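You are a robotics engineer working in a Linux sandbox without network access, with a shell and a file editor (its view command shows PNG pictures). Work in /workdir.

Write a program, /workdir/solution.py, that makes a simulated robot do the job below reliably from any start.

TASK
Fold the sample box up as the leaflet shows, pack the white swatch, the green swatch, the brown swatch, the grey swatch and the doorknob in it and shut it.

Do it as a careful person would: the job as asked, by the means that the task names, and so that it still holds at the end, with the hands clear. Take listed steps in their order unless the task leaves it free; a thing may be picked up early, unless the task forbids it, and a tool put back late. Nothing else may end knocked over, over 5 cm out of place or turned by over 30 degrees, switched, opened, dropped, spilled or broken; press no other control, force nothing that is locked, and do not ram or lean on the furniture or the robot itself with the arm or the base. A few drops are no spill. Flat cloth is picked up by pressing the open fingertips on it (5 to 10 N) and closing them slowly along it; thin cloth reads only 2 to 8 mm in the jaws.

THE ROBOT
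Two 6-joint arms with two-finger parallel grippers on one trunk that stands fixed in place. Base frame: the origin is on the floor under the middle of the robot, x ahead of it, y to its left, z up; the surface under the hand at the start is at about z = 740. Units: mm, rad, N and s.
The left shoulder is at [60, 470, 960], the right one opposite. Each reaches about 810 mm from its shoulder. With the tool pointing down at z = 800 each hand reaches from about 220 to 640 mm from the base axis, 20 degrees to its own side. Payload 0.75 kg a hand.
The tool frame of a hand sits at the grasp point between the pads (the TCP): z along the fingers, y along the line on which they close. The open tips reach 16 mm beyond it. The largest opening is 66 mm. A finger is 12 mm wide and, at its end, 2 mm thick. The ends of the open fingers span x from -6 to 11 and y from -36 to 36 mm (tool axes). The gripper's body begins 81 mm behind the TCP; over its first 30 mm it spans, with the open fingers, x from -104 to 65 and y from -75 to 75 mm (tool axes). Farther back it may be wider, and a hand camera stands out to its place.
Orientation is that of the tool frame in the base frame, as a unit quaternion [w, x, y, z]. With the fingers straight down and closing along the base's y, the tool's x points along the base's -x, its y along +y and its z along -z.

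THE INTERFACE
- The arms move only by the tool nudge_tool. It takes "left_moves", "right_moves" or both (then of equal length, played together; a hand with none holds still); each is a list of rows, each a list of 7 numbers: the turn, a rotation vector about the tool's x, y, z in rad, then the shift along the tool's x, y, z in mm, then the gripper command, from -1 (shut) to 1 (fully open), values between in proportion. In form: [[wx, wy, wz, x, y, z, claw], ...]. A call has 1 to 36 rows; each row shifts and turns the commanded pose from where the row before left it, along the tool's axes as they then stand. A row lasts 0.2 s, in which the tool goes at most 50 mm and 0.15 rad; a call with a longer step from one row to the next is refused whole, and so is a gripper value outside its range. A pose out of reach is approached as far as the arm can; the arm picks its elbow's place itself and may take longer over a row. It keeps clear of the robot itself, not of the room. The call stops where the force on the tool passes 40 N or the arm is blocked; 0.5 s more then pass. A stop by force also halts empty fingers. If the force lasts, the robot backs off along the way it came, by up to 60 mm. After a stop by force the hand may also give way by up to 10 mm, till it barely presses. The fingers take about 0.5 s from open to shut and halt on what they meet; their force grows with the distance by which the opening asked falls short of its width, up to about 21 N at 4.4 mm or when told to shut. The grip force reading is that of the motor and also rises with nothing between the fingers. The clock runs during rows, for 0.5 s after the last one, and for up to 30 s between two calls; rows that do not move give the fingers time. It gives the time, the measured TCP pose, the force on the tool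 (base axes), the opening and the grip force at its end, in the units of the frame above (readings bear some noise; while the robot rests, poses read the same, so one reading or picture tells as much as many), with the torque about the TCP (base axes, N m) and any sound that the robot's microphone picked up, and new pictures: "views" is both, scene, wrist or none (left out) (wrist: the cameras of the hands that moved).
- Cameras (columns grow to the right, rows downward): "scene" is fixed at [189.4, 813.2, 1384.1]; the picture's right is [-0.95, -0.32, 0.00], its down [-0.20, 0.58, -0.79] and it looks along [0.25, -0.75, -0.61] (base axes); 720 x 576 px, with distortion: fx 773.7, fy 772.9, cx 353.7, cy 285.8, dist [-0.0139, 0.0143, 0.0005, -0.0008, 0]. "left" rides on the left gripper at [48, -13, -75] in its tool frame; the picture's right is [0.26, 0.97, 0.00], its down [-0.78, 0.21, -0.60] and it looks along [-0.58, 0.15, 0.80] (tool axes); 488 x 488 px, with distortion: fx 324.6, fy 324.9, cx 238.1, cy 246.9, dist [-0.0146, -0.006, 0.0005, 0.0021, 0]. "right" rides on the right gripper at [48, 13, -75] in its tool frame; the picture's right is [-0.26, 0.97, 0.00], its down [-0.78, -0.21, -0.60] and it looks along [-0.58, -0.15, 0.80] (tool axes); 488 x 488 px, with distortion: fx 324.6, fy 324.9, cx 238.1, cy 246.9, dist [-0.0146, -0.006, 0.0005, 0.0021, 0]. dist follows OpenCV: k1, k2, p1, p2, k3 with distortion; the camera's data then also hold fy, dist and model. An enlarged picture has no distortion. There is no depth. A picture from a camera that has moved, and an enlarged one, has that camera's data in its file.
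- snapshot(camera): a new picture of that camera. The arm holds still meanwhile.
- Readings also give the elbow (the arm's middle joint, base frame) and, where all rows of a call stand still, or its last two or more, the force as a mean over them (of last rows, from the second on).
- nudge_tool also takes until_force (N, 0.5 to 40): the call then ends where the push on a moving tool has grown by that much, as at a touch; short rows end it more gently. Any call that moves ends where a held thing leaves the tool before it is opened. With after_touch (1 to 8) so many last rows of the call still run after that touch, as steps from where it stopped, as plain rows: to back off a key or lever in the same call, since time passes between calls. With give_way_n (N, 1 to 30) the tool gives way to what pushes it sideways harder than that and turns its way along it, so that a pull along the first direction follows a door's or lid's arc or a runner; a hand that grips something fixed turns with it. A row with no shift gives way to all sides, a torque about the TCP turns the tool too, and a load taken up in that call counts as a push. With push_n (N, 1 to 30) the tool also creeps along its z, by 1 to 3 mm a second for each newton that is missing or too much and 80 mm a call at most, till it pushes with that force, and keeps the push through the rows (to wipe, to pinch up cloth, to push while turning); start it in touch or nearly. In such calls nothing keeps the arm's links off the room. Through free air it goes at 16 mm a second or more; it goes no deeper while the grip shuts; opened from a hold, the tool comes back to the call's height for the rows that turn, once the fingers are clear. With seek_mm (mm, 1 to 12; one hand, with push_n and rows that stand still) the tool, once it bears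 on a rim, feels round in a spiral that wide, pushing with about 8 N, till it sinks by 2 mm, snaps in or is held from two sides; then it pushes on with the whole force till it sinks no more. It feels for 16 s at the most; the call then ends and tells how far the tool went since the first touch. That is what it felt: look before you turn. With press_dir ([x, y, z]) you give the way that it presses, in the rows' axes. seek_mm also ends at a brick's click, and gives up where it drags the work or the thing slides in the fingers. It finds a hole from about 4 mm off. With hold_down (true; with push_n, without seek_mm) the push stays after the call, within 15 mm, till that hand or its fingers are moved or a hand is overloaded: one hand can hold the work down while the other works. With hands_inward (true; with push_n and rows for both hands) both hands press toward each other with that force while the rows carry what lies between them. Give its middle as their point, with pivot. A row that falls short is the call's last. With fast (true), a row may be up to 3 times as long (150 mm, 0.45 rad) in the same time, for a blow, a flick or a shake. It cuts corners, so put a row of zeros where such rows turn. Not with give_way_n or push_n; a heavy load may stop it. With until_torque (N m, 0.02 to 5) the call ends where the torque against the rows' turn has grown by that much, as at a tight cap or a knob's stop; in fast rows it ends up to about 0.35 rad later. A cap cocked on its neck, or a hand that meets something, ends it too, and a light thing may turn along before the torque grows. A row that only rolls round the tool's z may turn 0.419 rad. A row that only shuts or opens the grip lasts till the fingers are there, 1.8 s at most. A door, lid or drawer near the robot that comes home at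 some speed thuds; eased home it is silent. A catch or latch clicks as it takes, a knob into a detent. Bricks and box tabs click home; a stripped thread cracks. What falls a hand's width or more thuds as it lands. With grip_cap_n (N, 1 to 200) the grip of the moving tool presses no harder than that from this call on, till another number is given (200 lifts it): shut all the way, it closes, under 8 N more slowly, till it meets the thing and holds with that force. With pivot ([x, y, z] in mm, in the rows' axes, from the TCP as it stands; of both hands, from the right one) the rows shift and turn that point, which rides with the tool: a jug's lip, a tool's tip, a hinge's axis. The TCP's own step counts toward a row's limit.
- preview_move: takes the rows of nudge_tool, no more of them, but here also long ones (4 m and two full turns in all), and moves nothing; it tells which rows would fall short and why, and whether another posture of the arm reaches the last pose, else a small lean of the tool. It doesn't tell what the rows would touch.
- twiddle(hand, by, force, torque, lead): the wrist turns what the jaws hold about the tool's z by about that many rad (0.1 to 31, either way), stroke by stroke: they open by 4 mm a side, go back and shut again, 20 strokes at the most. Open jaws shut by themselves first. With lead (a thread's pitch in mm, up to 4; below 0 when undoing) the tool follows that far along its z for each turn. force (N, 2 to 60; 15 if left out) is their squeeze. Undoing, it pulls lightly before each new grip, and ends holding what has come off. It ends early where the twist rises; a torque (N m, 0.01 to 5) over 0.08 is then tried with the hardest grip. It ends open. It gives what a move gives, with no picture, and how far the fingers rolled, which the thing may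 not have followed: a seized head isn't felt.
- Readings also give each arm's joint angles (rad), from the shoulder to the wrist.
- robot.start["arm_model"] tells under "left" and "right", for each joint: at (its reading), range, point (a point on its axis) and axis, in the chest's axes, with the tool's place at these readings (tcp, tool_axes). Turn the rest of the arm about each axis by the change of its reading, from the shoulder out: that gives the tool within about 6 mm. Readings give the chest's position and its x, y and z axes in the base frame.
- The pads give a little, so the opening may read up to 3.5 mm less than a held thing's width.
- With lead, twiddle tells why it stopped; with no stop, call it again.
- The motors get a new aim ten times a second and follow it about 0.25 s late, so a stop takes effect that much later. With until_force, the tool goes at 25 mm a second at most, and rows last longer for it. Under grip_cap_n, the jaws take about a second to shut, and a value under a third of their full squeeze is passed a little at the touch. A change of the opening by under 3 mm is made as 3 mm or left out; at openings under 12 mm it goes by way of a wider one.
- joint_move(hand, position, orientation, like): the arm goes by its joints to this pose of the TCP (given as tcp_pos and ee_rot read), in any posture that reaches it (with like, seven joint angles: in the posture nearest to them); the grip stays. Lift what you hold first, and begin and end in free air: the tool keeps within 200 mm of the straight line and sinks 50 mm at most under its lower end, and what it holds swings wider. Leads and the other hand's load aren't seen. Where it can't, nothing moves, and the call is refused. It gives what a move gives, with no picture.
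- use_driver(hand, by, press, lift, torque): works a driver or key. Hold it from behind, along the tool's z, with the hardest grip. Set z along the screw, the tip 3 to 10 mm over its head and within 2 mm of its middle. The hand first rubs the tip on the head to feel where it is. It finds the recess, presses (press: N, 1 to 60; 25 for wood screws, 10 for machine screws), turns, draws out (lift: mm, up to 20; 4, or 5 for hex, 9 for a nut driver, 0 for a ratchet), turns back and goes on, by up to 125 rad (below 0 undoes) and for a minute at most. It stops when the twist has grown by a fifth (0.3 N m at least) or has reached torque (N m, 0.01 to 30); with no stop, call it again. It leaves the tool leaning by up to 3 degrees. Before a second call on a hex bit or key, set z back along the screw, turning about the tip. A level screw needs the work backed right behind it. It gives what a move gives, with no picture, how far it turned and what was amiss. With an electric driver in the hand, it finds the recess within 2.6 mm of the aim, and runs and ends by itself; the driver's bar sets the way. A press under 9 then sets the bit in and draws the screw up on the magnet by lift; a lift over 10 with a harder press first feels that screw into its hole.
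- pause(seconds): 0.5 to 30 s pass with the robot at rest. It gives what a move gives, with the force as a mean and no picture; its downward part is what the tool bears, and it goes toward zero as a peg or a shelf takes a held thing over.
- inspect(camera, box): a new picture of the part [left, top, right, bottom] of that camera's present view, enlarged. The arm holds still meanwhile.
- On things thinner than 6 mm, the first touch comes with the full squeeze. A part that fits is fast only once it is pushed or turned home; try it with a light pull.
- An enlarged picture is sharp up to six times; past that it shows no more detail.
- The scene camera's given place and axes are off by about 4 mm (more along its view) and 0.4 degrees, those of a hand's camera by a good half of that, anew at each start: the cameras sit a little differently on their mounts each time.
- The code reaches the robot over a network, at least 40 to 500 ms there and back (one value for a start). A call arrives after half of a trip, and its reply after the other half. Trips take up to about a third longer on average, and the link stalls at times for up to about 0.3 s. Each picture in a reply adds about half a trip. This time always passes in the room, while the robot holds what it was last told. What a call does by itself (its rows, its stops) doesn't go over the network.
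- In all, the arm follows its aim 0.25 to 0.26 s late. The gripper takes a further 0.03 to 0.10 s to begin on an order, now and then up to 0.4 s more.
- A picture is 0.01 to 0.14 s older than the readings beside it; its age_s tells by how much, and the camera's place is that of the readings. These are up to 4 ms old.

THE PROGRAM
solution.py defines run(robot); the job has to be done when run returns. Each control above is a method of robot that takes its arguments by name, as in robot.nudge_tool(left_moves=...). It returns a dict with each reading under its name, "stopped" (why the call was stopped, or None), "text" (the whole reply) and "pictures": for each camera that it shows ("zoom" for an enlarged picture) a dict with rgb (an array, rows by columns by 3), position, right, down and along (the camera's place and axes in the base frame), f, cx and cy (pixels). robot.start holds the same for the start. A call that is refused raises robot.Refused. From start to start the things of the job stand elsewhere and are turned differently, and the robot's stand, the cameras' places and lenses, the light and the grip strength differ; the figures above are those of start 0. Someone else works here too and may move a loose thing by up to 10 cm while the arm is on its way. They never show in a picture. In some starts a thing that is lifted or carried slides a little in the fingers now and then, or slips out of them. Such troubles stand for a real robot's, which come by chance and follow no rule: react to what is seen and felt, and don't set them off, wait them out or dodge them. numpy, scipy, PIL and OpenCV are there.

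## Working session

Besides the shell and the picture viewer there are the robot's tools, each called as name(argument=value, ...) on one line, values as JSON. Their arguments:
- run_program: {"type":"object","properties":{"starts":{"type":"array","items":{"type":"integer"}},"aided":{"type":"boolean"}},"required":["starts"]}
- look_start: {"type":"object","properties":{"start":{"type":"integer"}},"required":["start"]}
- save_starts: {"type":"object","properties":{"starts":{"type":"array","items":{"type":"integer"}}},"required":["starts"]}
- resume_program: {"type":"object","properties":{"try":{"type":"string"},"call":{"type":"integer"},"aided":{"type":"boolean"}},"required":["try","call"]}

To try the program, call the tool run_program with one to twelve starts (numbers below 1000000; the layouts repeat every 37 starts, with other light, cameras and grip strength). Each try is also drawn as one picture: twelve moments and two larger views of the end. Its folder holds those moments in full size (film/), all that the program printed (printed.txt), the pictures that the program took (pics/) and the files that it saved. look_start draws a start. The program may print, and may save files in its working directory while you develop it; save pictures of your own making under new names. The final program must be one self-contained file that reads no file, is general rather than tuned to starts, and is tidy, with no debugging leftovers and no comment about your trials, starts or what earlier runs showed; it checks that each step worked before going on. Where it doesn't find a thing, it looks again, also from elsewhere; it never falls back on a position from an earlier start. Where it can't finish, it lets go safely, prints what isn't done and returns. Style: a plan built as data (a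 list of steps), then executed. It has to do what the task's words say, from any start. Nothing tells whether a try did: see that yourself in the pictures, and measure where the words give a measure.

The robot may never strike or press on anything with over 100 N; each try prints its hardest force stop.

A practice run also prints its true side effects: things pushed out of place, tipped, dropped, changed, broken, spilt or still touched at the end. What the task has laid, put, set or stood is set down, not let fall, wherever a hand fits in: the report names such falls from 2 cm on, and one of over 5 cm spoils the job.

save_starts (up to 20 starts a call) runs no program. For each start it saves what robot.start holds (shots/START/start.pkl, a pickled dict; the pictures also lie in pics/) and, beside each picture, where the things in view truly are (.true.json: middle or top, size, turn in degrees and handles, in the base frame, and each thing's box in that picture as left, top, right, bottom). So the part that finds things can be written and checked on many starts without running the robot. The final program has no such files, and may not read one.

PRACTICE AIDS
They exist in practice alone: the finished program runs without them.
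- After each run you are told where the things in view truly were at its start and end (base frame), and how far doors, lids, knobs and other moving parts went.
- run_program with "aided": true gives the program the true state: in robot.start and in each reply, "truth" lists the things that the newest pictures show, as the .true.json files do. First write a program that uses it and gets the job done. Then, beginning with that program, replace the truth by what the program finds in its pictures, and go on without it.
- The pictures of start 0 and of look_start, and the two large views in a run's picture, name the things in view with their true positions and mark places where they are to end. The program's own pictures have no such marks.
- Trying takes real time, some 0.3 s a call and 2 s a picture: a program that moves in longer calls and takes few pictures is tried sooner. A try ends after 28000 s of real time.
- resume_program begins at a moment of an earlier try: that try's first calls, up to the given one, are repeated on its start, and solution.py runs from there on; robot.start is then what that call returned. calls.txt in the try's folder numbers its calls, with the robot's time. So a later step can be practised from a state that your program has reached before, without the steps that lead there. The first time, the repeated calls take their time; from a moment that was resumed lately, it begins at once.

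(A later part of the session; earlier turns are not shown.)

```bash
cd /workdir; cat dev2.py dev3.py solution.py
```

```text
from dev import *
import dev
G=lambda w:float(np.clip(w/33-1,-1,1))
FLAP={'near side':(51,8.5),'far side':(51,8.5),'near wing':(42.5,11),'far wing':(42.5,11),'tuck':(42.7,11),'top':(53.5,6.5)}
def angle(s,n): return s.ang.get(n,0)+(s.ang.get('inner',0) if n=='top' else 0)
def stroke(r,d,th0,th1,a0,amax):
    end=lambda th:(rx(th*D)@[0,r,-1.5]+[0,d,-1.5])[1:]
    h=max(0,(rx(-a0*D)@[0,*end(th0)])[2]); out=[]
    for th in np.linspace(th0,th1,max(2,int((th1-th0)/6)+1)):
        E=end(th); al=np.clip(np.arctan2(E[1],E[0])/D-np.arcsin(min(1,h/np.hypot(*E)))/D,a0,amax)
        _,y,z=rx(-al*D)@[0,*E]; out.append((al,y-z*np.tan(5*D),th))
    return out
def fold(s,h,n,spots,amax=46,betas=(0,6,-6,12,-12),goal=72):
    r,d=FLAP[n]; arm=s.arm[h]; crease=lambda:s.crease(n)@pose(p=[0,3.4*(n=='top'),0])
    def path(k):
        P=[s.jaws(crease(),a,k[1],k[2],[k[0],-d,1.5],-w/2) for a,w in((-2.6,66),(10,66),(20,66),(33,66),(amax,50),(amax,0))]
        return [up(P[0],50)]+P
    _,m,A,k=s.best(h,[(i*.3+abs(beta)*.5,path((x,beta,sx)),(x,beta,sx)) for i,x in enumerate(spots) for beta in betas for sx in(1,-1)],s.claim[OTHER[h]])
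    x,beta,sx=k; P=path(k); s.travel(grip=1,views='wrist',**{h:P[0]}); s.sync(); P=path(k); H=crease()
    rad=(P[1][:3,3]-SHOULDER[h])*[1,1,0]; back=max(0,unit(rad)@H[:3,1])
    print('fold',n,m,k,'reach %.0f back %.1f'%(np.linalg.norm(rad),back))
    press=24+5*back; bias=3+5*back; s.land(h,P[1],22); th0=angle(s,n); a0=-2.6
    def seat():
        T=inv(H)@arm.true(); p=tf(T,[5.5*sx*np.sign(beta),sx*s.r[h+'_width']/2,15.5]); return p,np.arctan2(-sx*T[2,1],-sx*T[1,1])/D
    def at(H,al,w): return s.jaws(H,al,beta,sx,[x,-d,1],-w/2)
    for i in range(6):
        if i: s.leave(h,15); s.sync(); H=crease(); s.land(h,at(H,a0,66),22)
        p,al=seat(); H=H@pose(p=[p[0]-x,p[1]+d,p[2]-1]); dd=-tf(inv(crease())@H,[x,-d,0])[1]
        th1,cap,over,wait=(25+23*(n=='top'),7,8,1) if th0<5 else (th0+50,7,8,1) if th0<18 else (131,12,4,5)
        S=stroke(r,dd,th0,th1,a0,amax); fb=DOWN*(press-4*(th1>100))-H[:3,1]*bias
        s.move(hold=3,step=3,opt=dict(grip_cap_n=cap),**{h:[W(at(H,*S[0][:2]),G(S[0][1]-over),DOWN*22,rows=2)]}); w0=s.r[h+'_width']
        s.move(step=7,hold=2,**{h:[W(at(H,al,w),G(w-over),fb) for al,w,th in S[1:]]}); p,al=seat(); w1=s.r[h+'_width']; fz=np.array(s.r[h+'_ft_force'])@H[:3,:3]
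        s.take(s.robot.pause(seconds=wait)); a2=angle_now(s,n); g=s.r[h+'_finger_force']; H=H@pose(p=[0,p[1]+d,0])
        a0=np.interp(.55*(a2-13),[4,12],[-2.2,0])
        s.move(step=8,views='wrist',**{h:[W(at(H,al,min(66,w1+25)),G(w1+25),DOWN*10),W(at(H,a0,66),1,DOWN*10)]}); s.sync(); th0=angle(s,n)
        print('  %d d%.0f: shut w%.0f/%.0f up w%.0f/%.0f al%.0f tip%s f%s g%.0f th %.0f set %.0f'%(th1,dd,w0,S[0][1],w1,S[-1][1],al,p[1:],fz[1:].round(),g,a2,th0))
        if th0>goal: break
    s.leave(h,70); s.rep('done')
def angle_now(s,n):
    a=truth(s.r['truth'])[1]; return a.get(n,np.nan)+(a.get('inner',0) if n=='top' else 0)
def probe(s,h,n,spots,trials):
    r,d=FLAP[n]; arm=s.arm[h]; crease=lambda:s.crease(n)@pose(p=[0,3.4*(n=='top'),0])
    def path(k):
        P=[s.jaws(crease(),a,k[1],k[2],[k[0],-d,1.5],-w/2) for a,w in((-2.6,66),(20,66),(46,50),(46,0))]
        return [up(P[0],30)]+P
    _,m,A,k=s.best(h,[(i*.3,path((x,0,sx)),(x,0,sx)) for i,x in enumerate(spots) for sx in(1,-1)],None); x,beta,sx=k
    s.travel(grip=1,views='wrist',**{h:up(path(k)[0],30)})
    for cap,bias,press in trials:
        s.sync(); d=FLAP[n][1]; P=path(k); H=crease(); s.land(h,P[1],press); f=np.array([0,0,-press])
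        def seat():
            T=inv(H)@arm.true(); p=tf(T,[0,sx*s.r[h+'_width']/2,15.5]); return p,np.arctan2(-sx*T[2,1],-sx*T[1,1])/D
        def at(H,al,w): return s.jaws(H,al,beta,sx,[x,-d,1],-w/2)
        def say(t): p,al=seat(); print('  %s w%.1f g%.0f al%.1f tip%s f%s m%.2f th%.1f box%s'%(t,s.r[h+'_width'],s.r[h+'_finger_force'],al,p[1:],(np.array(s.r[h+'_ft_force'])@H[:3,:3]).round(),np.array(s.r[h+'_moment'])@H[:3,0],angle_now(s,n),truth(s.r['truth'])[0][:2]))
        print(cap,bias,press); say('land'); p,al=seat(); H=H@pose(p=[p[0]-x,0,p[2]-1]); d=-p[1]; fb=f-H[:3,1]*bias
        S=stroke(r,d,0,13,-2.6,46)
        s.move(hold=3,step=3,opt=dict(grip_cap_n=cap),**{h:[W(at(H,*S[0][:2]),G(S[0][1]-10),fb,rows=2)]}); say('shut')
        for al,w,th in S[1:]: s.move(step=6,**{h:W(at(H,al,w),G(w-10),fb)}); say('up')
        s.move(step=8,**{h:[W(at(H,S[-1][0],66),1,f)]}); s.leave(h,20)
def probe2(s,h,n,x,sx,trials):
    r,d=FLAP[n]; arm=s.arm[h]; crease=lambda:s.crease(n)@pose(p=[0,3.4*(n=='top'),0])
    first=lambda a:s.jaws(crease(),a,0,sx,[x,-FLAP[n][1],1.5],-33)
    if arm.goal()[2,3]<850: s.leave(h,120)
    s.travel(grip=1,views='wrist',**{h:up(first(-2.6),120)}); print(n,h,'sx',sx)
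    for cap,bias,press,a0,over in trials:
        s.sync(); b0=s.boxes[-1][:2]; H=crease(); s.land(h,first(a0),press); f=np.array([0,0,-press]); out=[]
        def seat():
            T=inv(H)@arm.true(); p=tf(T,[0,sx*s.r[h+'_width']/2,15.5]); return p,np.arctan2(-sx*T[2,1],-sx*T[1,1])/D
        def at(H,al,w): return s.jaws(H,al,0,sx,[x,-d,1],-w/2)
        def say(): p,al=seat(); out.append('w%.1f g%.0f al%.1f z%.1f th%.1f'%(s.r[h+'_width'],s.r[h+'_finger_force'],al,p[2],angle_now(s,n)))
        p,al=seat(); H=H@pose(p=[p[0]-x,0,p[2]-1]); d=-p[1]; fb=f-H[:3,1]*bias
        S=stroke(r,d,0,13,-2.6,46); g=G(S[0][1]-over)
        s.move(hold=3,step=3,opt=dict(grip_cap_n=cap),**{h:[W(at(H,a0,S[0][1]),g,fb,rows=2)]}); say()
        s.move(step=6,**{h:[W(at(H,al,w),g,fb) for al,w,th in S[1:]]}); say()
        s.move(step=8,**{h:[W(at(H,S[-1][0],66),1,f)]}); s.leave(h,20)
        print((cap,bias,press,a0,over),'d%.1f'%d,' | '.join(out),truth(s.r['truth'])[0][:2]-b0)

def ear2(s,h,n,holdspots,upto=130,wait=5):
    side=PANELS[n][0]; a=s.arm[h]
    def path(sx,ths):
        H=frames(s.B,{side:89})[side]@HINGE[n]; o=np.sign(H[2,0]); P=[]
        for th in ths:
            E=H@pose(rx(th*D)); P.append(tip(aim(DOWN,E[:3,1]*sx),tf(E,[o*(106.5+13),42,0])))
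        return P
    ths=np.linspace(0,upto,12)
    _,m,A,sx=s.best(h,[(0,[up(path(sx,[0])[0],60)]+path(sx,ths),sx) for sx in(1,-1)],s.claim[OTHER[h]],30); print('ear',n,m,sx)
    if s.claim[OTHER[h]] is None: s.hold(OTHER[h],holdspots,np.vstack([A,s.body(h)]),16)
    s.travel(grip=.3,views='wrist',**{h:up(path(sx,[0])[0],60)}); s.sync(); P=path(sx,ths)
    s.move(step=15,free=True,**{h:P[0]}); s.move(hold=2,opt=dict(grip_cap_n=200),**{h:W(None,-1,rows=3)}); s.rep(' pinched',h)
    s.move(step=10,**{h:P[1:]}); s.rep(' turned',h); s.take(s.robot.pause(seconds=wait))
    back=path(sx,np.linspace(upto,82,5))
    s.move(step=12,views='wrist',**{h:back[1:]+[W(None,-.3,rows=3),W(up(back[-1],65),step=25)]}); s.sync(); s.rep(' set')
def front_lift(s,h,phi=72):
    def path(sx):
        P=[]
        for t in np.linspace(0,1,8):
            a=dict(s.ang); a['front']=s.ang['front']+(phi-s.ang['front'])*t; a['top']-=10*t; a['inner']-=10*t
            E=frames(s.B,a)['inner']@HINGE['inner']; P.append(tip(aim(-E[:3,1],E[:3,0]*sx),tf(E,[0,22,0])))
        return P
    _,m,A,sx=s.best(h,[(0,[up(path(sx)[0],50)]+path(sx),sx) for sx in(1,-1)],s.claim[OTHER[h]],30); print('front lift',m,sx)
    s.hold(OTHER[h],[(0,-60),(0,-45),(0,-75)],np.vstack([A,s.body(h)]),22)
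    s.travel(grip=.3,views='wrist',**{h:up(path(sx)[0],50)}); s.sync(); P=path(sx)
    s.move(step=15,free=True,**{h:P[0]}); s.move(hold=2,opt=dict(grip_cap_n=200),**{h:W(None,-1,rows=3)}); s.rep(' pinched',h)
    s.move(step=10,**{h:P[1:]}); s.rep(' turned',h); s.take(s.robot.pause(seconds=5))
    s.move(step=12,views='wrist',**{h:[P[-2],P[-3],W(None,.3,rows=3),W(P[-3]@pose(p=[0,0,-45]),step=25),up(P[-3]@pose(p=[0,0,-45]),40)]}); s.sync(); s.rep(' set')
def fork(s,h,holdspots):
    def path(sx):
        H=s.crease('front'); p0=s.ang['front']+3; T0,V0=s.ang['top'],s.ang['top']+s.ang['inner']
        def touch(phi,V,s1,s2):
            t=T0+(90-T0)*(V-V0)/(180-V0)*(V>V0)
            return rx(phi*D)@([0,51.2,0]+rx(t*D)@[0,6.8,0]+rx(V*D)@[0,s1,-1.5]),rx(phi*D)@[0,s2,-1.5]
        def key(phi,V,s1,s2,al=None,w=None):
            L,Tr=touch(phi,V,s1,s2); d=Tr-L
            if al is None: al,w=np.arctan2(d[2],d[1])/D,np.linalg.norm(d)
            return W(s.jaws(H,al,0,sx,L,-w/2),G(w))
        s2=next(x for x in range(32,48) if x==47 or (lambda L,Tr:np.arctan2(*(Tr-L)[:0:-1]))(*touch(p0,125,27,x))>-56*D)
        L,Tr=touch(p0,125,27,s2); al=np.arctan2(*(Tr-L)[:0:-1])/D; w=np.linalg.norm(Tr-L); print('  s2 %d al %.0f w %.0f'%(s2,al,w))
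        return [[key(p0,V,27,0,al,w+12) for V in np.linspace(V0-30,125,6)]+[key(p0,125,27,s2)],
            [key(p0+(92-p0)*t,125,27+4*t,s2+(35-s2)*t) for t in np.linspace(0,1,7)[1:]],[key(92,140,34,28),key(92,155,37,20)],[key(91,176,40,13)]]
    _,m,A,sx=s.best(h,[(0,[w.T for p in path(sx) for w in p],sx) for sx in(1,-1)],s.claim[OTHER[h]],50); print('fork',m,sx)
    s.hold(OTHER[h],holdspots,np.vstack([A,s.body(h)]),22)
    s.travel(grip=path(sx)[0][0].grip,views='wrist',**{h:up(path(sx)[0][0].T,20)}); s.sync(); P=path(sx)
    for p in P: s.move(step=7,views='both',**{h:p}); s.rep(' fork',h)
    s.move(hold=3,views='both',opt=dict(grip_cap_n=200),**{h:W(None,-1,rows=3)}); s.rep(' squeezed',h); s.take(s.robot.pause(seconds=3)); s.rep(' held')
    s.move(views='both',**{h:[W(None,.2,rows=3),up(P[-1][-1].T,80)]}); s.sync(); s.rep(' set')
def roll(s,h,holdspots,zt=26):
    def path(sx):
        H=s.crease('front'); f=lambda y,z:H[:3,:3]@[0,y,z]
        def key(y,z,al,w,F=(0,0)): return W(s.jaws(H,al,0,sx,[0,y,z],w/2),G(w),f(*F))
        def arc(V,s1,z,F):
            t=np.interp(V,[90,180],[20,80]); L=rx(90*D)@([0,51.2,0]+rx(t*D)@[0,6.8,0]+rx(V*D)@[0,s1,-1.5]); d=np.array([0,1.5,z])-L
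            return key(1.5,z,min(0,np.arctan2(d[2],d[1])/D),np.linalg.norm(d),F)
        c=rx(s.ang['front']*D)@[0,55,-1.5]; y0=c[1]-(c[2]-14)+8
        return [[key(y0+45,59,-45,66),key(y0,14,-45,66)],[key(14,20,-45,66,(-4,1))],[key(1.5,zt,-42,66,(-7,0))],[arc(100,40,zt,(-5,-3))],[arc(120,40,zt,(-3,-5))],[arc(140,40,22,(0,-5))],[arc(160,40,18,(0,-4))],[arc(178,40,14,(0,-2))]]
    _,m,A,sx=s.best(h,[(0,[w.T for p in path(sx) for w in p],sx) for sx in(1,-1)],s.claim[OTHER[h]],50); print('roll',m,sx)
    s.hold(OTHER[h],holdspots,np.vstack([A,s.body(h)]),22)
    s.travel(grip=1,views='wrist',**{h:up(path(sx)[0][0].T,20)}); s.sync(); P=path(sx)
    for p in P: s.move(step=7,views='both',**{h:p}); s.rep(' roll %s'%tf(inv(s.B)@p[-1].T,[0,0,15.5]).round(),h)
    s.move(hold=3,views='both',opt=dict(grip_cap_n=200),**{h:W(None,-1,rows=3)}); s.rep(' squeezed',h); s.take(s.robot.pause(seconds=3)); s.rep(' held')
    s.move(views='both',**{h:[W(None,.2,rows=3),up(P[-1][-1].T,80)]}); s.sync(); s.rep(' set')
def bend(s,h,n,spots,targets,al=42,wait=5):
    r=FLAP[n][0]; d=r*.8; arm=s.arm[h]; crease=lambda:s.crease(n)
    def width(th): t=(180-th)*D; return (d*np.sin(t)+1.5)/np.sin(t+al*D)
    def path(k):
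        P=[s.jaws(crease(),a,k[1],k[2],[k[0],-d,1.5],-w/2) for a,w in((3,66),(20,66),(al,66),(al,10))]
        return [up(P[0],60)]+P
    _,m,A,k=s.best(h,[(i*.3+abs(beta)*.5,path((x,beta,sx)),(x,beta,sx)) for i,x in enumerate(spots) for beta in (0,6,-6) for sx in(1,-1)],s.claim[OTHER[h]])
    x,beta,sx=k; P=path(k); s.travel(grip=1,views='wrist',**{h:P[0]}); s.sync(); P=path(k); H=crease(); print('bend',n,m,k)
    s.land(h,P[1],20)
    def seat():
        T=inv(H)@arm.true(); p=tf(T,[5.5*sx*np.sign(beta),sx*s.r[h+'_width']/2,15.5]); return p,np.arctan2(-sx*T[2,1],-sx*T[1,1])/D
    def at(H,a,w): return s.jaws(H,a,beta,sx,[x,-d,1],-w/2)
    p,_=seat(); H=H@pose(p=[p[0]-x,p[1]+d,p[2]-1]); print(' landed',p)
    s.move(step=8,opt=dict(grip_cap_n=200),**{h:[W(at(H,a,66),1,DOWN*18) for a in np.linspace(10,al,4)]})
    for th in targets:
        s.move(step=4,hold=2,views='both',**{h:[W(at(H,al,width(t)),G(width(t)-2),DOWN*(16+(t-90)*.12)) for t in np.linspace(100,th,4)]}); p,a=seat()
        f=np.array(s.r[h+'_ft_force'])@H[:3,:3]; w=s.r[h+'_width']; g=s.r[h+'_finger_force']
        s.take(s.robot.pause(seconds=wait)); a2=angle_now(s,n)
        s.move(step=6,views='wrist',**{h:[W(at(H,al,66),1,DOWN*14),W(at(H,10,66),1,DOWN*14)]}); s.sync()
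        print('  to %d: w%.1f/%.1f g%.0f al%.0f tip%s f%s th %.0f set %.0f'%(th,w,width(th),g,a,p[1:],f[1:].round(),a2,s.ang[n]))
        if th!=targets[-1]: s.move(step=8,**{h:W(at(H,al,66),1,DOWN*16)})
    s.leave(h,80); s.rep('done')
from dev2 import *
RAD={'near side':51,'far side':51,'near wing':42.5,'far wing':42.5,'tuck':42.7,'top':56.9}
def profile(n,th):
    """outer face of the flap in the crease's frame: root and end (y, z)"""
    if n=='top': o=rx(th/2*D)@[0,6.8,0]; r=50.1
    else: o=np.zeros(3); r=RAD[n]
    return (o+rx(th*D)@[0,0,-1.5])[1:],(o+rx(th*D)@[0,r,-1.5])[1:]
def stroke2(n,d,th0,th1,a0,amax):
    rel=lambda p,al:(rx(-al*D)@[0,p[0]+d,p[1]-1.5])[1:]
    h=max(0,rel(profile(n,th0)[1],a0)[1]); out=[]
    for th in np.linspace(th0,th1,max(2,int((th1-th0)/6)+1)):
        A,E=profile(n,th); e=rel(E,0); al=np.clip(np.arctan2(e[1],e[0])/D-np.arcsin(min(1,h/np.hypot(*e)))/D,a0,amax)
        if th0>45: al=max(al,a0+(amax-a0)*min(1,(th-th0)/35))
        a,e=rel(A,al),rel(E,al); w=e[0]-e[1]*np.tan(5*D)
        if a[1]<0<e[1]: w=max(w,a[0]+(e[0]-a[0])*-a[1]/(e[1]-a[1]))
        out.append((al,w,th))
    return out
def crease(s,h,n,spots,top,goal,amax=45,betas=(0,6,-6,12,-12)):
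    arm=s.arm[h]; H0=lambda:s.crease(n)
    def depth(th): return min(66-profile(n,th)[1][0]-(4.5 if n=='top' else 6.5 if th<20 else 4),11+40*(th>5),.8*RAD[n])
    def path(k,d):
        P=[s.jaws(H0(),a,k[1],k[2],[k[0],-d,1.5],-w/2) for a,w in((-2.6,66),(10,66),(20,66),(33,66),(amax,50),(amax,0))]
        return [up(P[0],50)]+P
    _,m,A,k=s.best(h,[(i*.3+abs(beta)*.5,path((x,beta,sx),9),(x,beta,sx)) for i,x in enumerate(spots) for beta in betas for sx in(1,-1)],s.claim[OTHER[h]])
    x,beta,sx=k; P=path(k,depth(angle(s,n))); s.travel(grip=1,views='wrist',**{h:P[0]}); s.sync()
    rad=(P[1][:3,3]-SHOULDER[h])*[1,1,0]; back=max(0,unit(rad)@H0()[:3,1])
    print('crease',n,m,k,'reach %.0f back %.1f'%(np.linalg.norm(rad),back))
    press=24+5*back; bias=3+5*back
    def seat():
        T=inv(H)@arm.true(); p=tf(T,[5.5*sx*np.sign(beta),sx*s.r[h+'_width']/2,15.5]); return p,np.arctan2(-sx*T[2,1],-sx*T[1,1])/D
    def at(H,al,w): return s.jaws(H,al,beta,sx,[x,-d,1],-w/2)
    for i in range(7):
        th0=angle(s,n); H=H0(); d=depth(th0); a0=np.interp(th0,[1,4,12,40],[-2.6,-2.2,0,3])
        s.land(h,at(H,a0,66),22)
        p,al=seat(); H=H@pose(p=[p[0]-x,p[1]+d,p[2]-1]); dd=-p[1]
        th1,cap,over,wait=(25+23*(n=='top'),7,8,3) if th0<5 else (th0+50,7,8,3) if th0<26 else (120,12,4,1) if th0<50 else (top,200,0,5)
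        S=stroke2(n,dd,th0,th1,a0,amax); F=lambda th:DOWN*(press-4*(th1>100))-H[:3,1]*bias if th0<50 else DOWN*np.interp(th,[90,150],[17,22])
        s.move(hold=3,step=3,opt=dict(grip_cap_n=cap),**{h:[W(at(H,*S[0][:2]),G(S[0][1]-over),DOWN*20,rows=2)]}); w0=s.r[h+'_width']
        s.move(step=7,hold=2,**{h:[W(at(H,al,w),G(w-over),F(th)) for al,w,th in S[1:]]}); p,al=seat(); w1=s.r[h+'_width']; fz=np.array(s.r[h+'_ft_force'])@H[:3,:3]
        s.take(s.robot.pause(seconds=wait)); a2=angle_now(s,n); g=s.r[h+'_finger_force']; H=H@pose(p=[0,p[1]+d,0]); b0=s.boxes[-1][:2]
        s.move(step=8,**{h:[W(at(H,al,min(66,w1+25)),G(w1+25),DOWN*10),W(at(H,3,66),1,DOWN*10)]}); s.leave(h,15,views='wrist'); s.sync(); th0=angle(s,n)
        print('  %d d%.0f: shut w%.0f/%.0f up w%.0f/%.0f al%.0f tip%s f%s g%.0f th %.0f set %.0f'%(th1,dd,w0,S[0][1],w1,S[-1][1],al,p[1:],fz[1:].round(),g,a2,th0),s.boxes[-1][:2]-b0,s.ang.get('top') if n=='top' else '')
        if th0>=goal: break
    s.move(**{h:up(arm.goal(),65)}); s.rep('done')
def roll2(s,h,holdspots,zt=28):
    def path(sx):
        H=s.crease('front'); f=lambda y,z:H[:3,:3]@[0,y,z]
        def key(y,z,al,w,F=(0,0)): return W(s.jaws(H,al,0,sx,[0,y,z],w/2),G(w),f(*F))
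        def arc(V,s1,z,F):
            L=rx(90*D)@([0,51.2,0]+rx(V/2*D)@[0,6.8,0]+rx(V*D)@[0,s1,-1.5]); d=np.array([0,1.5,z])-L
            return key(1.5,z,min(0,np.arctan2(d[2],d[1])/D),np.linalg.norm(d),F)
        return [[key(68,60,-45,66),key(68,8,-45,66),key(68,-.5,-45,66,(0,-5))],[key(45,-.5,-45,66,(-5,-4))],[key(28,10,-45,66,(-5,0))],[key(12,22,-45,62,(-5,1))],[key(1.5,zt,-42,56,(-7,0))],
                [arc(105,33,zt,(-6,-3))],[arc(120,33,zt,(-4,-6))],[arc(135,34,25,(-2,-7))],[arc(150,36,22,(0,-6))],[arc(165,38,18,(0,-4))],[arc(178,40,14,(0,-2))]]
    _,m,A,sx=s.best(h,[(0,[w.T for p in path(sx) for w in p],sx) for sx in(1,-1)],s.claim[OTHER[h]],50); print('roll',m,sx)
    s.hold(OTHER[h],holdspots,np.vstack([A,s.body(h)]),22)
    s.travel(grip=1,views='wrist',**{h:up(path(sx)[0][0].T,20)}); s.sync(); P=path(sx)
    for p in P: s.move(step=7,views='both',opt=dict(grip_cap_n=200),**{h:p}); s.rep(' roll %s'%tf(inv(s.B)@p[-1].T,[0,0,15.5]).round(),h)
    s.move(hold=3,views='both',**{h:W(None,-1,rows=3)}); s.rep(' squeezed',h); s.take(s.robot.pause(seconds=3)); s.rep(' held')
    s.move(views='both',**{h:[W(None,.2,rows=3),up(P[-1][-1].T,80)]}); s.sync(); s.rep(' set')

def lift(s,h,holdspots,phi=78):
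    def path(sx):
        P=[]
        for t in np.linspace(0,1,8):
            a=dict(s.ang); a['front']=s.ang['front']+(phi-s.ang['front'])*t; a['top']-=10*t
            E=frames(s.B,a)['inner']@HINGE['inner']; P.append(tip(aim(-E[:3,1],E[:3,0]*sx),tf(E,[0,26,0])))
        return P
    _,m,A,sx=s.best(h,[(0,[path(sx)[0]@pose(p=[0,0,-45])]+path(sx),sx) for sx in(1,-1)],s.claim[OTHER[h]],30); print('front lift',m,sx)
    s.hold(OTHER[h],holdspots,np.vstack([A,s.body(h)]),22)
    s.travel(grip=.3,views='wrist',**{h:path(sx)[0]@pose(p=[0,0,-45])}); s.sync(); P=path(sx)
    s.move(step=15,free=True,**{h:P[0]}); s.move(hold=2,opt=dict(grip_cap_n=200),**{h:W(None,-1,rows=3)}); s.rep(' pinched',h)
    s.move(step=10,**{h:P[1:]}); s.rep(' turned',h); s.take(s.robot.pause(seconds=5))
    s.move(step=12,views='wrist',**{h:[P[-2],P[-3],P[-4],W(None,.3,rows=3),W(P[-4]@pose(p=[0,0,-45]),step=25),up(P[-4]@pose(p=[0,0,-45]),30)]}); s.sync(); s.rep(' set')
def roll3(s,h,zt=36):
    def path(sx):
        H=s.crease('front'); f=lambda y,z:H[:3,:3]@[0,y,z]
        def key(y,z,al,w,F=(0,0)): return W(s.jaws(H,al,0,sx,[0,y,z],w/2),G(w),f(*F))
        def arc(F,V,s1,s2,f):
            T=min(88,V-15); L=rx(F*D)@([0,51.2,0]+rx(T*D)@[0,6.8,0]+rx(V*D)@[0,s1,-1.5]); Tr=rx(F*D)@[0,s2,-1.5]; d=Tr-L
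            return key(*Tr[1:],min(0,np.arctan2(d[2],d[1])/D),np.linalg.norm(d),f)
        p=rx(s.ang['front']*D)@[0,zt,-6]
        return [[key(p[1]+45,p[2]+32,-55,66),key(*p[1:],-55,66)],[key(*(rx(62*D)@[0,zt,-1.5])[1:],-55,66,(-3,2))],[key(*(rx(80*D)@[0,zt,-1.5])[1:],-55,66,(-4,1))],
                [arc(84,85,30,zt,(-5,-1))],[arc(88,100,32,zt-2,(-5,-4))],[arc(90,115,33,30,(-4,-6))],[arc(90,130,34,26,(-3,-8))],[arc(90,145,35,22,(-1,-8))],[arc(90,160,37,18,(0,-6))],[arc(90,178,40,14,(0,-2))]]
    _,m,A,sx=s.best(h,[(0,[w.T for p in path(sx) for w in p],sx) for sx in(1,-1)],s.claim[OTHER[h]],50); print('roll',m,sx)
    s.travel(grip=1,views='wrist',**{h:up(path(sx)[0][0].T,20)}); s.sync(); P=path(sx)
    for p in P: s.move(step=7,views='both',opt=dict(grip_cap_n=200),**{h:p}); s.rep(' roll %s'%tf(inv(s.B)@p[-1].T,[0,0,15.5]).round(),h)
    s.move(hold=3,views='both',**{h:W(None,-1,rows=3)}); s.rep(' squeezed',h); s.take(s.robot.pause(seconds=3)); s.rep(' held')
    s.move(views='both',**{h:[W(None,.2,rows=3),up(P[-1][-1].T,80)]}); s.sync(); s.rep(' set')
def brace_w(n,d,th,al):
    y,z=(rx(-al*D)@[0,profile(n,th)[1][0]+d,profile(n,th)[1][1]-1.5])[1:]; return y-z*np.tan(5*D)
def brace(s,h,n,avoid,spots,th=89,d=35):
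    arm=s.arm[h]
    def path(k):
        P=[s.jaws(s.crease(n),k[3],k[1],k[2],[k[0],-d,1.5],-w/2) for w in (66,brace_w(n,d,90,k[3]))]
        return [up(P[0],70)]+P
    _,m,A,k=s.best(h,[(i*.3+abs(beta)*.1+al*.1,path((x,beta,sx,al)),(x,beta,sx,al)) for i,x in enumerate(spots) for beta in (0,10,-10,20,-20,30,-30) for sx in(1,-1) for al in (6,15,25)],avoid,60,(n,))
    print('brace',n,m,k); x,beta,sx,al=k; s.claim[h]=A
    s.travel(grip=1,views='wrist',**{h:path(k)[0]}); s.sync(); H=s.crease(n); s.land(h,path(k)[1],20)
    p=tf(inv(H)@arm.true(),[5.5*sx*np.sign(beta),sx*33,15.5]); s.braced=(H@pose(p=[p[0]-x,p[1]+d,p[2]-1]),k,d,-p[1],n); tighten(s,h,th)
def tighten(s,h,th):
    H,(x,beta,sx,al),d,dd,n=s.braced; w=brace_w(n,dd,th,al)
    s.move(step=3,views='wrist',opt=dict(grip_cap_n=200),**{h:W(s.jaws(H,al,beta,sx,[x,-d,1],-w/2),G(w+1.5),DOWN*20)}); s.rep(' braced w%.0f'%w,h)
def unbrace(s,h):
    H,(x,beta,sx,al),d,dd,n=s.braced
    s.move(step=5,**{h:W(s.jaws(H,al,beta,sx,[x,-d,1],-33),1,DOWN*12)}); s.leave(h,80); s.claim[h]=None
def fork_path(s,sx,x=0,zt=38):
    H=s.crease('front'); f=lambda y,z:H[:3,:3]@[0,y,z]
    def key(y,z,al,w,F=(0,0)): return W(s.jaws(H,al,0,sx,[x,y,z],w/2),G(w),f(*F))
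    def arc(F,V,s1,s2,f):
        T=min(88,V-8); L=rx(F*D)@([0,51.2,0]+rx(T*D)@[0,6.8,0]+rx(V*D)@[0,s1,-1.5]); Tr=rx(F*D)@[0,s2,-1.5]; d=Tr-L
        return key(*Tr[1:],min(0,np.arctan2(d[2],d[1])/D),np.linalg.norm(d),f)
    p=rx(s.ang['front']*D)@[0,40,-17]; p[2]=max(p[2],6)
    return [[key(p[1]+35,p[2]+45,-52,66),key(p[1]+35,p[2]+15,-52,66),key(*p[1:],-52,66)],[key(*(rx(62*D)@[0,zt,-1.5])[1:],-55,66,(-3,1)),key(*(rx(80*D)@[0,zt,-1.5])[1:],-58,66,(-6,0)),key(1,zt,-58,66,(-8,0))],
            [arc(90,60,28,zt,(-8,0))],[arc(90,68,30,zt-2,(-7,-12))],
            [arc(90,95,32,zt-4,(-6,-6))],[arc(90,115,33,30,(-5,-8))],[arc(90,130,34,26,(-4,-9))],[arc(90,145,35,22,(-2,-9))],[arc(90,160,37,18,(0,-7))],[arc(90,178,40,14,(0,-2))]]
def lift_path(s,sx,x=0,phi=72):
    P=[]
    for t in np.linspace(0,1,8):
        a=dict(s.ang); a['front']=s.ang['front']+(phi-s.ang['front'])*t; a['top']-=5*t
        E=frames(s.B,a)['inner']@HINGE['inner']; P.append(tip(aim(-E[:3,1],E[:3,0]*sx),tf(E,[x,26,0])))
    return [P[0]@pose(p=[0,0,-45])]+P
def front1(s,h='left'):
    _,m,A,k=s.best(h,[(0,lift_path(s,sx,x),(sx,x)) for sx in(1,-1) for x in (-30,)],None,30); print('lift',m,k)
    brace(s,OTHER[h],'far side',np.vstack([A,s.body(h)]),(20,35,0))
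    s.travel(grip=.3,views='wrist',**{h:lift_path(s,*k)[0]}); s.sync(); P=lift_path(s,*k)[1:]
    s.move(step=15,free=True,**{h:P[0]}); s.move(hold=2,opt=dict(grip_cap_n=200),**{h:W(None,-1,rows=3)}); s.rep(' pinched',h)
    s.move(step=10,**{h:P[1:]}); s.rep(' turned',h); s.take(s.robot.pause(seconds=5))
    s.move(step=12,views='wrist',**{h:[P[-2],P[-3],P[-4],W(None,.3,rows=3),W(P[-4]@pose(p=[0,0,-45]),step=25),up(P[-4]@pose(p=[0,0,-45]),30)]}); s.sync(); s.rep(' set')
def front2(s,h='left'):
    _,m,A,sx=s.best(h,[(0,[w.T for p in fork_path(s,sx) for w in p],sx) for sx in(1,-1)],s.claim[OTHER[h]],50); print('fork',m,sx); s.claim[h]=A
    s.travel(grip=1,views='wrist',**{h:up(fork_path(s,sx)[0][0].T,20)}); s.sync(); s.P=fork_path(s,sx)
    for p in s.P[:4]: s.move(step=7,views='both',opt=dict(grip_cap_n=200),**{h:p}); s.rep(' fork %s'%tf(inv(s.B)@p[-1].T,[0,0,15.5]).round(),h)
    tighten(s,OTHER[h],92)
def front3(s,h='left'):
    unbrace(s,OTHER[h]); s.rep(' alone',h); brace(s,OTHER[h],'near side',s.claim[h],(-20,-35,0),92); s.rep(' both',h)
def front4(s,h='left'):
    for p in s.P[4:]: s.move(step=7,views='both',**{h:p}); s.rep(' fork %s'%tf(inv(s.B)@p[-1].T,[0,0,15.5]).round(),h)
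    s.move(hold=3,views='both',**{h:W(None,-1,rows=3)}); s.rep(' squeezed',h); s.take(s.robot.pause(seconds=3)); s.rep(' held')
def front5(s,h='left'):
    s.move(views='both',**{h:[W(None,.2,rows=3),up(s.P[-1][-1].T,80)]}); s.sync(); s.rep(' set')
import sys; sys.path.insert(0,'/workdir')
from dev3 import *
def low(s,h='left'):
    s.sync(); a=s.arm[h]; H=s.crease('front'); a.P[:3,:3]+=np.eye(3)*25
    def go(n,y,z,w,g,F,al=0,**k):
        s.move(step=4,hold=3,**k,**{h:W(s.jaws(H,al,0,-1,[8,y,z],w/2),g,H[:3,:3]@[0,*F])}); s.rep('%s g%.0f'%(n,s.r[h+'_finger_force']),h)
        if s.r['stopped']: print(s.r['text'][:700])
    go('loose',1.5,18,22,G(22),(-3,0)); go('down',1.5,0,24,G(24),(-3,-6),views='both'); go('squeeze',1.5,0,18,-1,(-2,-4),views='both'); s.take(s.robot.pause(seconds=3)); s.rep('wait',h)
    go('in',1.5,0,12,-1,(0,-2),views='both'); go('out',1.5,0,10,-1,(8,0),views='both'); go('up',1.5,4,10,-1,(8,8),views='both'); go('dn',1.5,0,10,-1,(0,-10),views='both')
def run(robot):
    play(robot,[0]*13+[low,front5],'/workdir/runs/040_start0/st13.pkl')
```

View /workdir/start0/pics/000_scene.png

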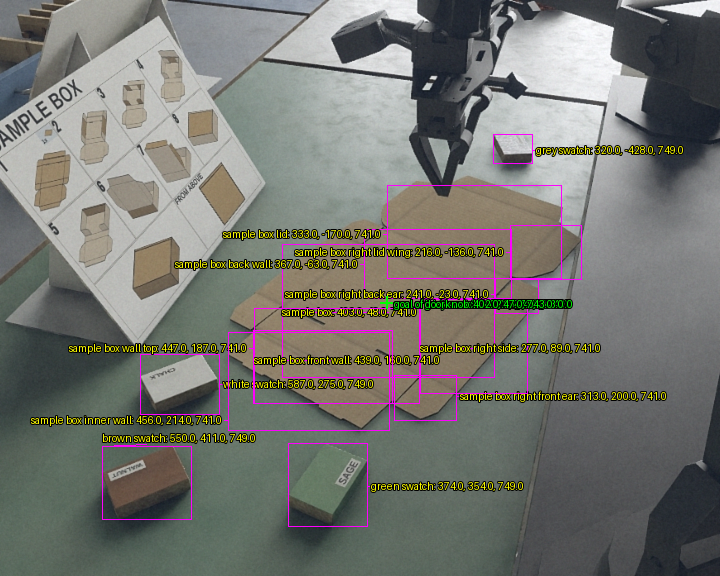

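```bash
cd /workdir; cat vis.py mont.py; ls runs/041_start0 runs/041_start0/pics runs/040_start0/pics; cat runs/041_start0/printed.txt; cat runs/040_start0/printed.txt
```

```text
from kin import *
HALF=[(0,199.6),(42,199.6),(44,202.7),(74,202.7),(76,199.6),(100.8,199.6),(103.8,142.8),(109.7,142.8),(109.7,149.3),(145.6,149.3),(155.5,129.5),(155.5,88.2),(157.5,88.2),
(157.5,-88.2),(155.5,-88.2),(155.5,-127),(146,-147),(110,-147),(110,-149.5),(122.7,-158.3),(135.3,-176.2),(144.5,-195),(144.5,-293),(102,-308),(102,-315.3),(96,-315.3),(85,-358),(0,-358)]
def outline(half=None):
    h=np.array(HALF if half is None else half,float); return np.vstack([h,(h*[-1,1])[-2:0:-1]])
def samples(poly,step=5.,minlen=10):
    P=[];N=[];I=[]
    for i,(a,b) in enumerate(zip(poly,np.roll(poly,-1,0))):
        L=np.linalg.norm(b-a)
        if L<minlen: continue
        d=(b-a)/L; k=max(1,int((L-4)/step))
        for t in (np.arange(k)+.5)/k: P.append(a+d*(2+t*(L-4))); N.append([-d[1],d[0]]); I.append(i)
    return np.array(P),np.array(N),np.array(I)
def redness(p):
    a=cv2.GaussianBlur(p['rgb'].astype('f4'),(0,0),0.8)
    return (a[...,0]-a[...,1])/(a.sum(-1)+20)
def grab(im,xy): return cv2.remap(im,xy[...,0].astype('f4'),xy[...,1].astype('f4'),cv2.INTER_LINEAR,borderMode=cv2.BORDER_CONSTANT,borderValue=np.nan)
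def edges(im,xy,n,rng):
    t=np.arange(-rng-6,rng+6.01,0.5); v=grab(im,xy[:,None]+n[:,None]*t[None,:,None])
    k=12
    ins=(v[:,:-2*k]+v[:,3:-2*k+3]+v[:,6:-2*k+6])/3; out=(v[:,2*k:]+v[:,2*k-3:-3]+v[:,2*k-6:-6])/3
    g=v[:,k-2:-k-2]-v[:,k+2:-k+2]
    sc=np.where((ins>0.018)&(out<-0.018),g,0); sc=np.nan_to_num(sc)
    tt=t[k:-k]; j=np.argmax(sc*(1-0.4*np.abs(tt)/rng),1); i=np.arange(len(xy))
    jj=np.clip(j[:,None]+np.arange(-3,4),0,len(tt)-1); w=np.nan_to_num(g[i[:,None],jj]); w=np.maximum(w-0.5*w.max(1,keepdims=True),0)+1e-9
    return (tt[jj]*w).sum(1)/w.sum(1), sc[i,j]>0.015
def fit_cam(p,C,B,half=None):
    im=redness(p); P2,N2,I=samples(outline(half)); N=np.c_[N2,0*N2[:,0]]
    C=inv(B)@C
    for rng in [45,45,30,20,12,8,5,3,3,2]:
        facing=((C[:2,3]-P2)*N2).sum(1)>0
        P=np.c_[P2,np.where(facing,0,3.)]
        xy=project(p,C,P); d=project(p,C,P+np.c_[N2[:,1],-N2[:,0],0*N2[:,0]])-xy; n=np.c_[-d[:,1],d[:,0]]; n/=np.linalg.norm(n,axis=1,keepdims=True)+1e-9
        n*=np.sign(((project(p,C,P+N)-xy)*n).sum(1))[:,None]
        e,ok=edges(im,xy,n,rng); ok&=tf(inv(C),P)[:,2]>30
        if ok.sum()<15: return None
        J=np.stack([((project(p,C@pose(rv(x[:3]*1e-4),x[3:]*.01),P)-xy)*n).sum(1) for x in np.eye(6)],1)/([1e-4]*3+[.01]*3)
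        x=np.zeros(6); prior=np.diag([1/.05**2]*3+[1/15.**2]*3)*(rng/3)**2*(1 if rng>4 else .05)
        for it in range(6):
            w=ok/(1+((e-J@x)/(rng/4))**2); H=J.T@(J*w[:,None]); x=np.linalg.solve(H+prior,J.T@(w*e))
        C=C@pose(rv(x[:3]),x[3:])
    res=e-J@x
    return dict(P=P[ok],q=(xy+n*e[:,None])[ok],nn=n[ok],C=B@C,n=ok.sum(),rms=np.sqrt((res[ok]**2).mean()),H=H,res=res,ok=ok,I=I,xy=xy,mm=res/np.maximum(((project(p,C,P+N)-project(p,C,P))*n).sum(1),1e-3))
import cv2,numpy as np,glob,sys
# usage: mont.py run cols width names...
run=sys.argv[1]
if run=='last': run=sorted(glob.glob('runs/*'))[-1]
elif not run.startswith('runs'): run=sorted(glob.glob(f'runs/{run}*'))[-1]
cols=int(sys.argv[2]); W=int(sys.argv[3]); fs=[]
for n in sys.argv[4:]: fs+=sorted(glob.glob(f'{run}/pics/{n}.png') or glob.glob(f'{run}/film/{n}.png') or glob.glob(f'{run}/{n}.png'))
ims=[]
for f in fs:
    m=cv2.imread(f); k=W/m.shape[1]; m=cv2.resize(m,None,fx=k,fy=k,interpolation=cv2.INTER_AREA if k<1 else cv2.INTER_CUBIC)
    m=(255*(m/255.)**.8).astype('u1'); cv2.putText(m,f.split('/')[-1][:-4],(3,14),0,.5,(0,255,255),1); ims.append(m)
H=max(m.shape[0] for m in ims); ims=[np.pad(m,((0,H-m.shape[0]),(0,W-m.shape[1]),(0,0))) for m in ims]
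while len(ims)%cols: ims.append(ims[0]*0)
cv2.imwrite('/tmp/a.png',np.vstack([np.hstack(ims[i:i+cols]) for i in range(0,len(ims),cols)]))
runs/040_start0/pics:
252_left.json
252_left.png
253_left.json
253_left.png
254_left.json
254_left.png
254_scene.json
254_scene.png
255_left.json
255_left.png
255_scene.json
255_scene.png
256_left.json
256_left.png
256_scene.json
256_scene.png
257_left.json
257_left.png
257_scene.json
257_scene.png
258_right.json
258_right.png
261_right.json
261_right.png
266_right.json
266_right.png
267_left.json
267_left.png
267_scene.json
267_scene.png
268_left.json
268_left.png
268_scene.json
268_scene.png
269_left.json
269_left.png
269_scene.json
269_scene.png
270_left.json
270_left.png
270_scene.json
270_scene.png
271_left.json
271_left.png
271_scene.json
271_scene.png
272_left.json
272_left.png
272_scene.json
272_scene.png
273_left.json
273_left.png
273_scene.json
273_scene.png
274_left.json
274_left.png
274_scene.json
274_scene.png
275_left.json
275_left.png
275_scene.json
275_scene.png
277_left.json
277_left.png
277_scene.json
277_scene.png

runs/041_start0:
calls.txt
film
film.png
pics
printed.txt
solution.py
st14.pkl
st15.pkl

runs/041_start0/pics:
281_left.json
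281_left.png
281_scene.json
281_scene.png
282_left.json
282_left.png
282_scene.json
282_scene.png
284_left.json
284_left.png
284_scene.json
284_scene.png
285_left.json
285_left.png
285_scene.json
285_scene.png
286_left.json
286_left.png
286_scene.json
286_scene.png
287_left.json
287_left.png
287_scene.json
287_scene.png
288_left.json
288_left.png
288_scene.json
288_scene.png
loose g2 [11. 71. 32.] w22 f[-6  8  2] box[404, 57, 741] y0 t0 T=89 I=56 F=88 nS=89 nBE=75 nFE=90 fS=89 fBE=74
down g4 [11. 71. 13.] w23 f[ 1 -1  9] box[405, 59, 741] y0 t0 I=63 F=89 T=96 nS=90 nBE=75 fS=90 fBE=74
squeeze g18 [11. 73. 13.] w22 f[ 7 -8 -3] box[404, 61, 742] y0 t0 I=66 F=89 T=95 nS=90 nBE=75 fS=90 fBE=74
wait [11. 74. 13.] w22 f[ 5 -6 -4] box[404, 61, 742] y0 t0 I=67 F=89 T=94 nS=90 nBE=75 fS=90 fBE=74
in g18 [12. 80. 13.] w21 f[ 8 -9 -3] box[406, 67, 742] y0 t0 I=68 F=89 T=93 nS=90 nBE=75 fS=90 fBE=74
out g18 [15. 89. 13.] w21 f[ 5 -8  2] box[409, 76, 741] y0 t0 I=68 F=89 T=93 nBE=75 nS=90 fS=90 fBE=74
up g18 [18. 94. 18.] w21 f[ 0 -1 -6] box[412, 81, 744] y1 t1 I=69 F=89 T=92 nBE=75 nS=90 B=1 fS=90 fBE=74
dn g17 [18. 91. 14.] w21 f[ 0  4 16] box[413, 79, 741] y1 t0 I=69 F=89 T=92 nBE=75 nS=90 fS=90 fBE=74
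== step 14 done, call 234
 set box[408, 78, 742] y2 t0 nBE=75 nS=79 I=39 T=61 F=50 nFE=79 fFE=78 fS=79
== step 15 done, call 235
fork (29, 25, 57, 99) -1
 fork [ -0. 114.  37.] [  2. 113.  38.] w66 f[-6  3  4] box[399, 73, 741] y0 t0 I=1 T=57 F=34 fS=86 fBE=74 nFE=76 nS=74 nBE=75
 fork [ 0. 75. 67.] [-0. 75. 67.] w66 f[-6  9  2] box[399, 72, 741] y1 t0 T=54 I=1 fS=86 F=91 fBE=74 nFE=106 nS=74 nBE=75
 fork [-0. 78. 56.] [ 1. 75. 59.] w46 f[-1  7 -3] box[397, 69, 741] y2 t0 T=54 I=1 fS=86 F=91 nFE=106 nS=74 nBE=75
 fork [-0. 76. 53.] [-3. 75. 48.] w45 f[-3  5  5] box[397, 69, 741] y2 t0 T=68 I=2 F=89 fS=86 fBE=74 nFE=109 nS=79 nBE=75
 braced w43 [ 93. -31.  12.] w44 f[ 4  1 17] box[397, 69, 741] y2 t0 T=69 I=3 F=89 fS=89 fBE=74 nFE=110 nS=79 nBE=75
== step 11 done, call 208
 alone [-5. 72. 47.] w45 f[-3  4  4] box[395, 64, 742] y3 t0 T=74 I=3 F=85 fS=86 nFE=105 fBE=74 nS=80 nBE=75
brace near side (20, 30, 39, 21) (-35, -20, 1, 6)
 braced w37 [-91. -30.   8.] w38 f[-6 -8 20] box[395, 62, 741] y3 t0 T=75 I=3 F=84 nS=89 nBE=75 nFE=89 fS=85 fBE=74
 both [ 2. 81. 47.] w45 f[-1  2  3] box[395, 62, 741] y3 t0 T=75 I=3 F=84 nS=89 nBE=75 nFE=89 fS=85 fBE=74
== step 12 done, call 216
 fork [ 8. 83. 44.] [ 3. 76. 43.] w45 f[-6  7  4] box[395, 62, 741] y3 t0 T=87 I=5 F=89 nS=89 nBE=75 fS=88
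 fork [ 8. 83. 36.] [ 3. 75. 36.] w39 f[-4  4  7] box[395, 62, 741] y3 t0 T=97 I=12 F=89 nS=90 nBE=75 fS=91
 fork [ 8. 85. 30.] [ 3. 76. 31.] w36 f[-6  5  8] box[395, 62, 741] y3 t0 T=98 I=26 F=89 nS=90 nBE=75 fS=91
STOP stopped in row 3 (left hand): the held thing left the tool; the commanded pose is now the 
 fork [ 8. 88. 24.] [ 4. 80. 24.] w31 f[ 6 -9  0] box[395, 62, 741] y3 t0 T=98 I=45 F=89 nS=90 nBE=75 fS=91
STOP stopped in row 2 (left hand): the held thing left the tool; the commanded pose is now the 
 fork [ 8. 92. 20.] [10. 90. 23.] w21 f[ 3 -3  6] box[398, 70, 741] y1 t0 T=98 I=58 F=89 nS=90 nBE=75 fS=91
 fork [ 8. 97. 16.] [10. 91. 24.] w18 f[ 3 -6 -5] box[398, 70, 742] y1 t0 T=96 I=64 F=89 nS=90 nBE=75 fS=91
 squeezed [11. 91. 26.] w18 f[-1  0 -5] box[399, 70, 743] y1 t1 T=96 I=64 F=89 nS=90 nBE=75 B=1 fS=91
 held box[399, 70, 743] y1 t1 T=95 I=65 F=89 nS=90 nBE=75 B=1 fS=91
== step 13 done, call 226
 set box[400, 78, 742] y1 t0 nBE=75 nS=86 I=36 T=61 F=50 fFE=78 nFE=84 fS=79
== step 14 done, call 227
```

```bash
cd /workdir; python3 mont.py 041 3 488 281_left 282_left 284_left 286_left 287_left 288_left
```

```text
(no output)
```

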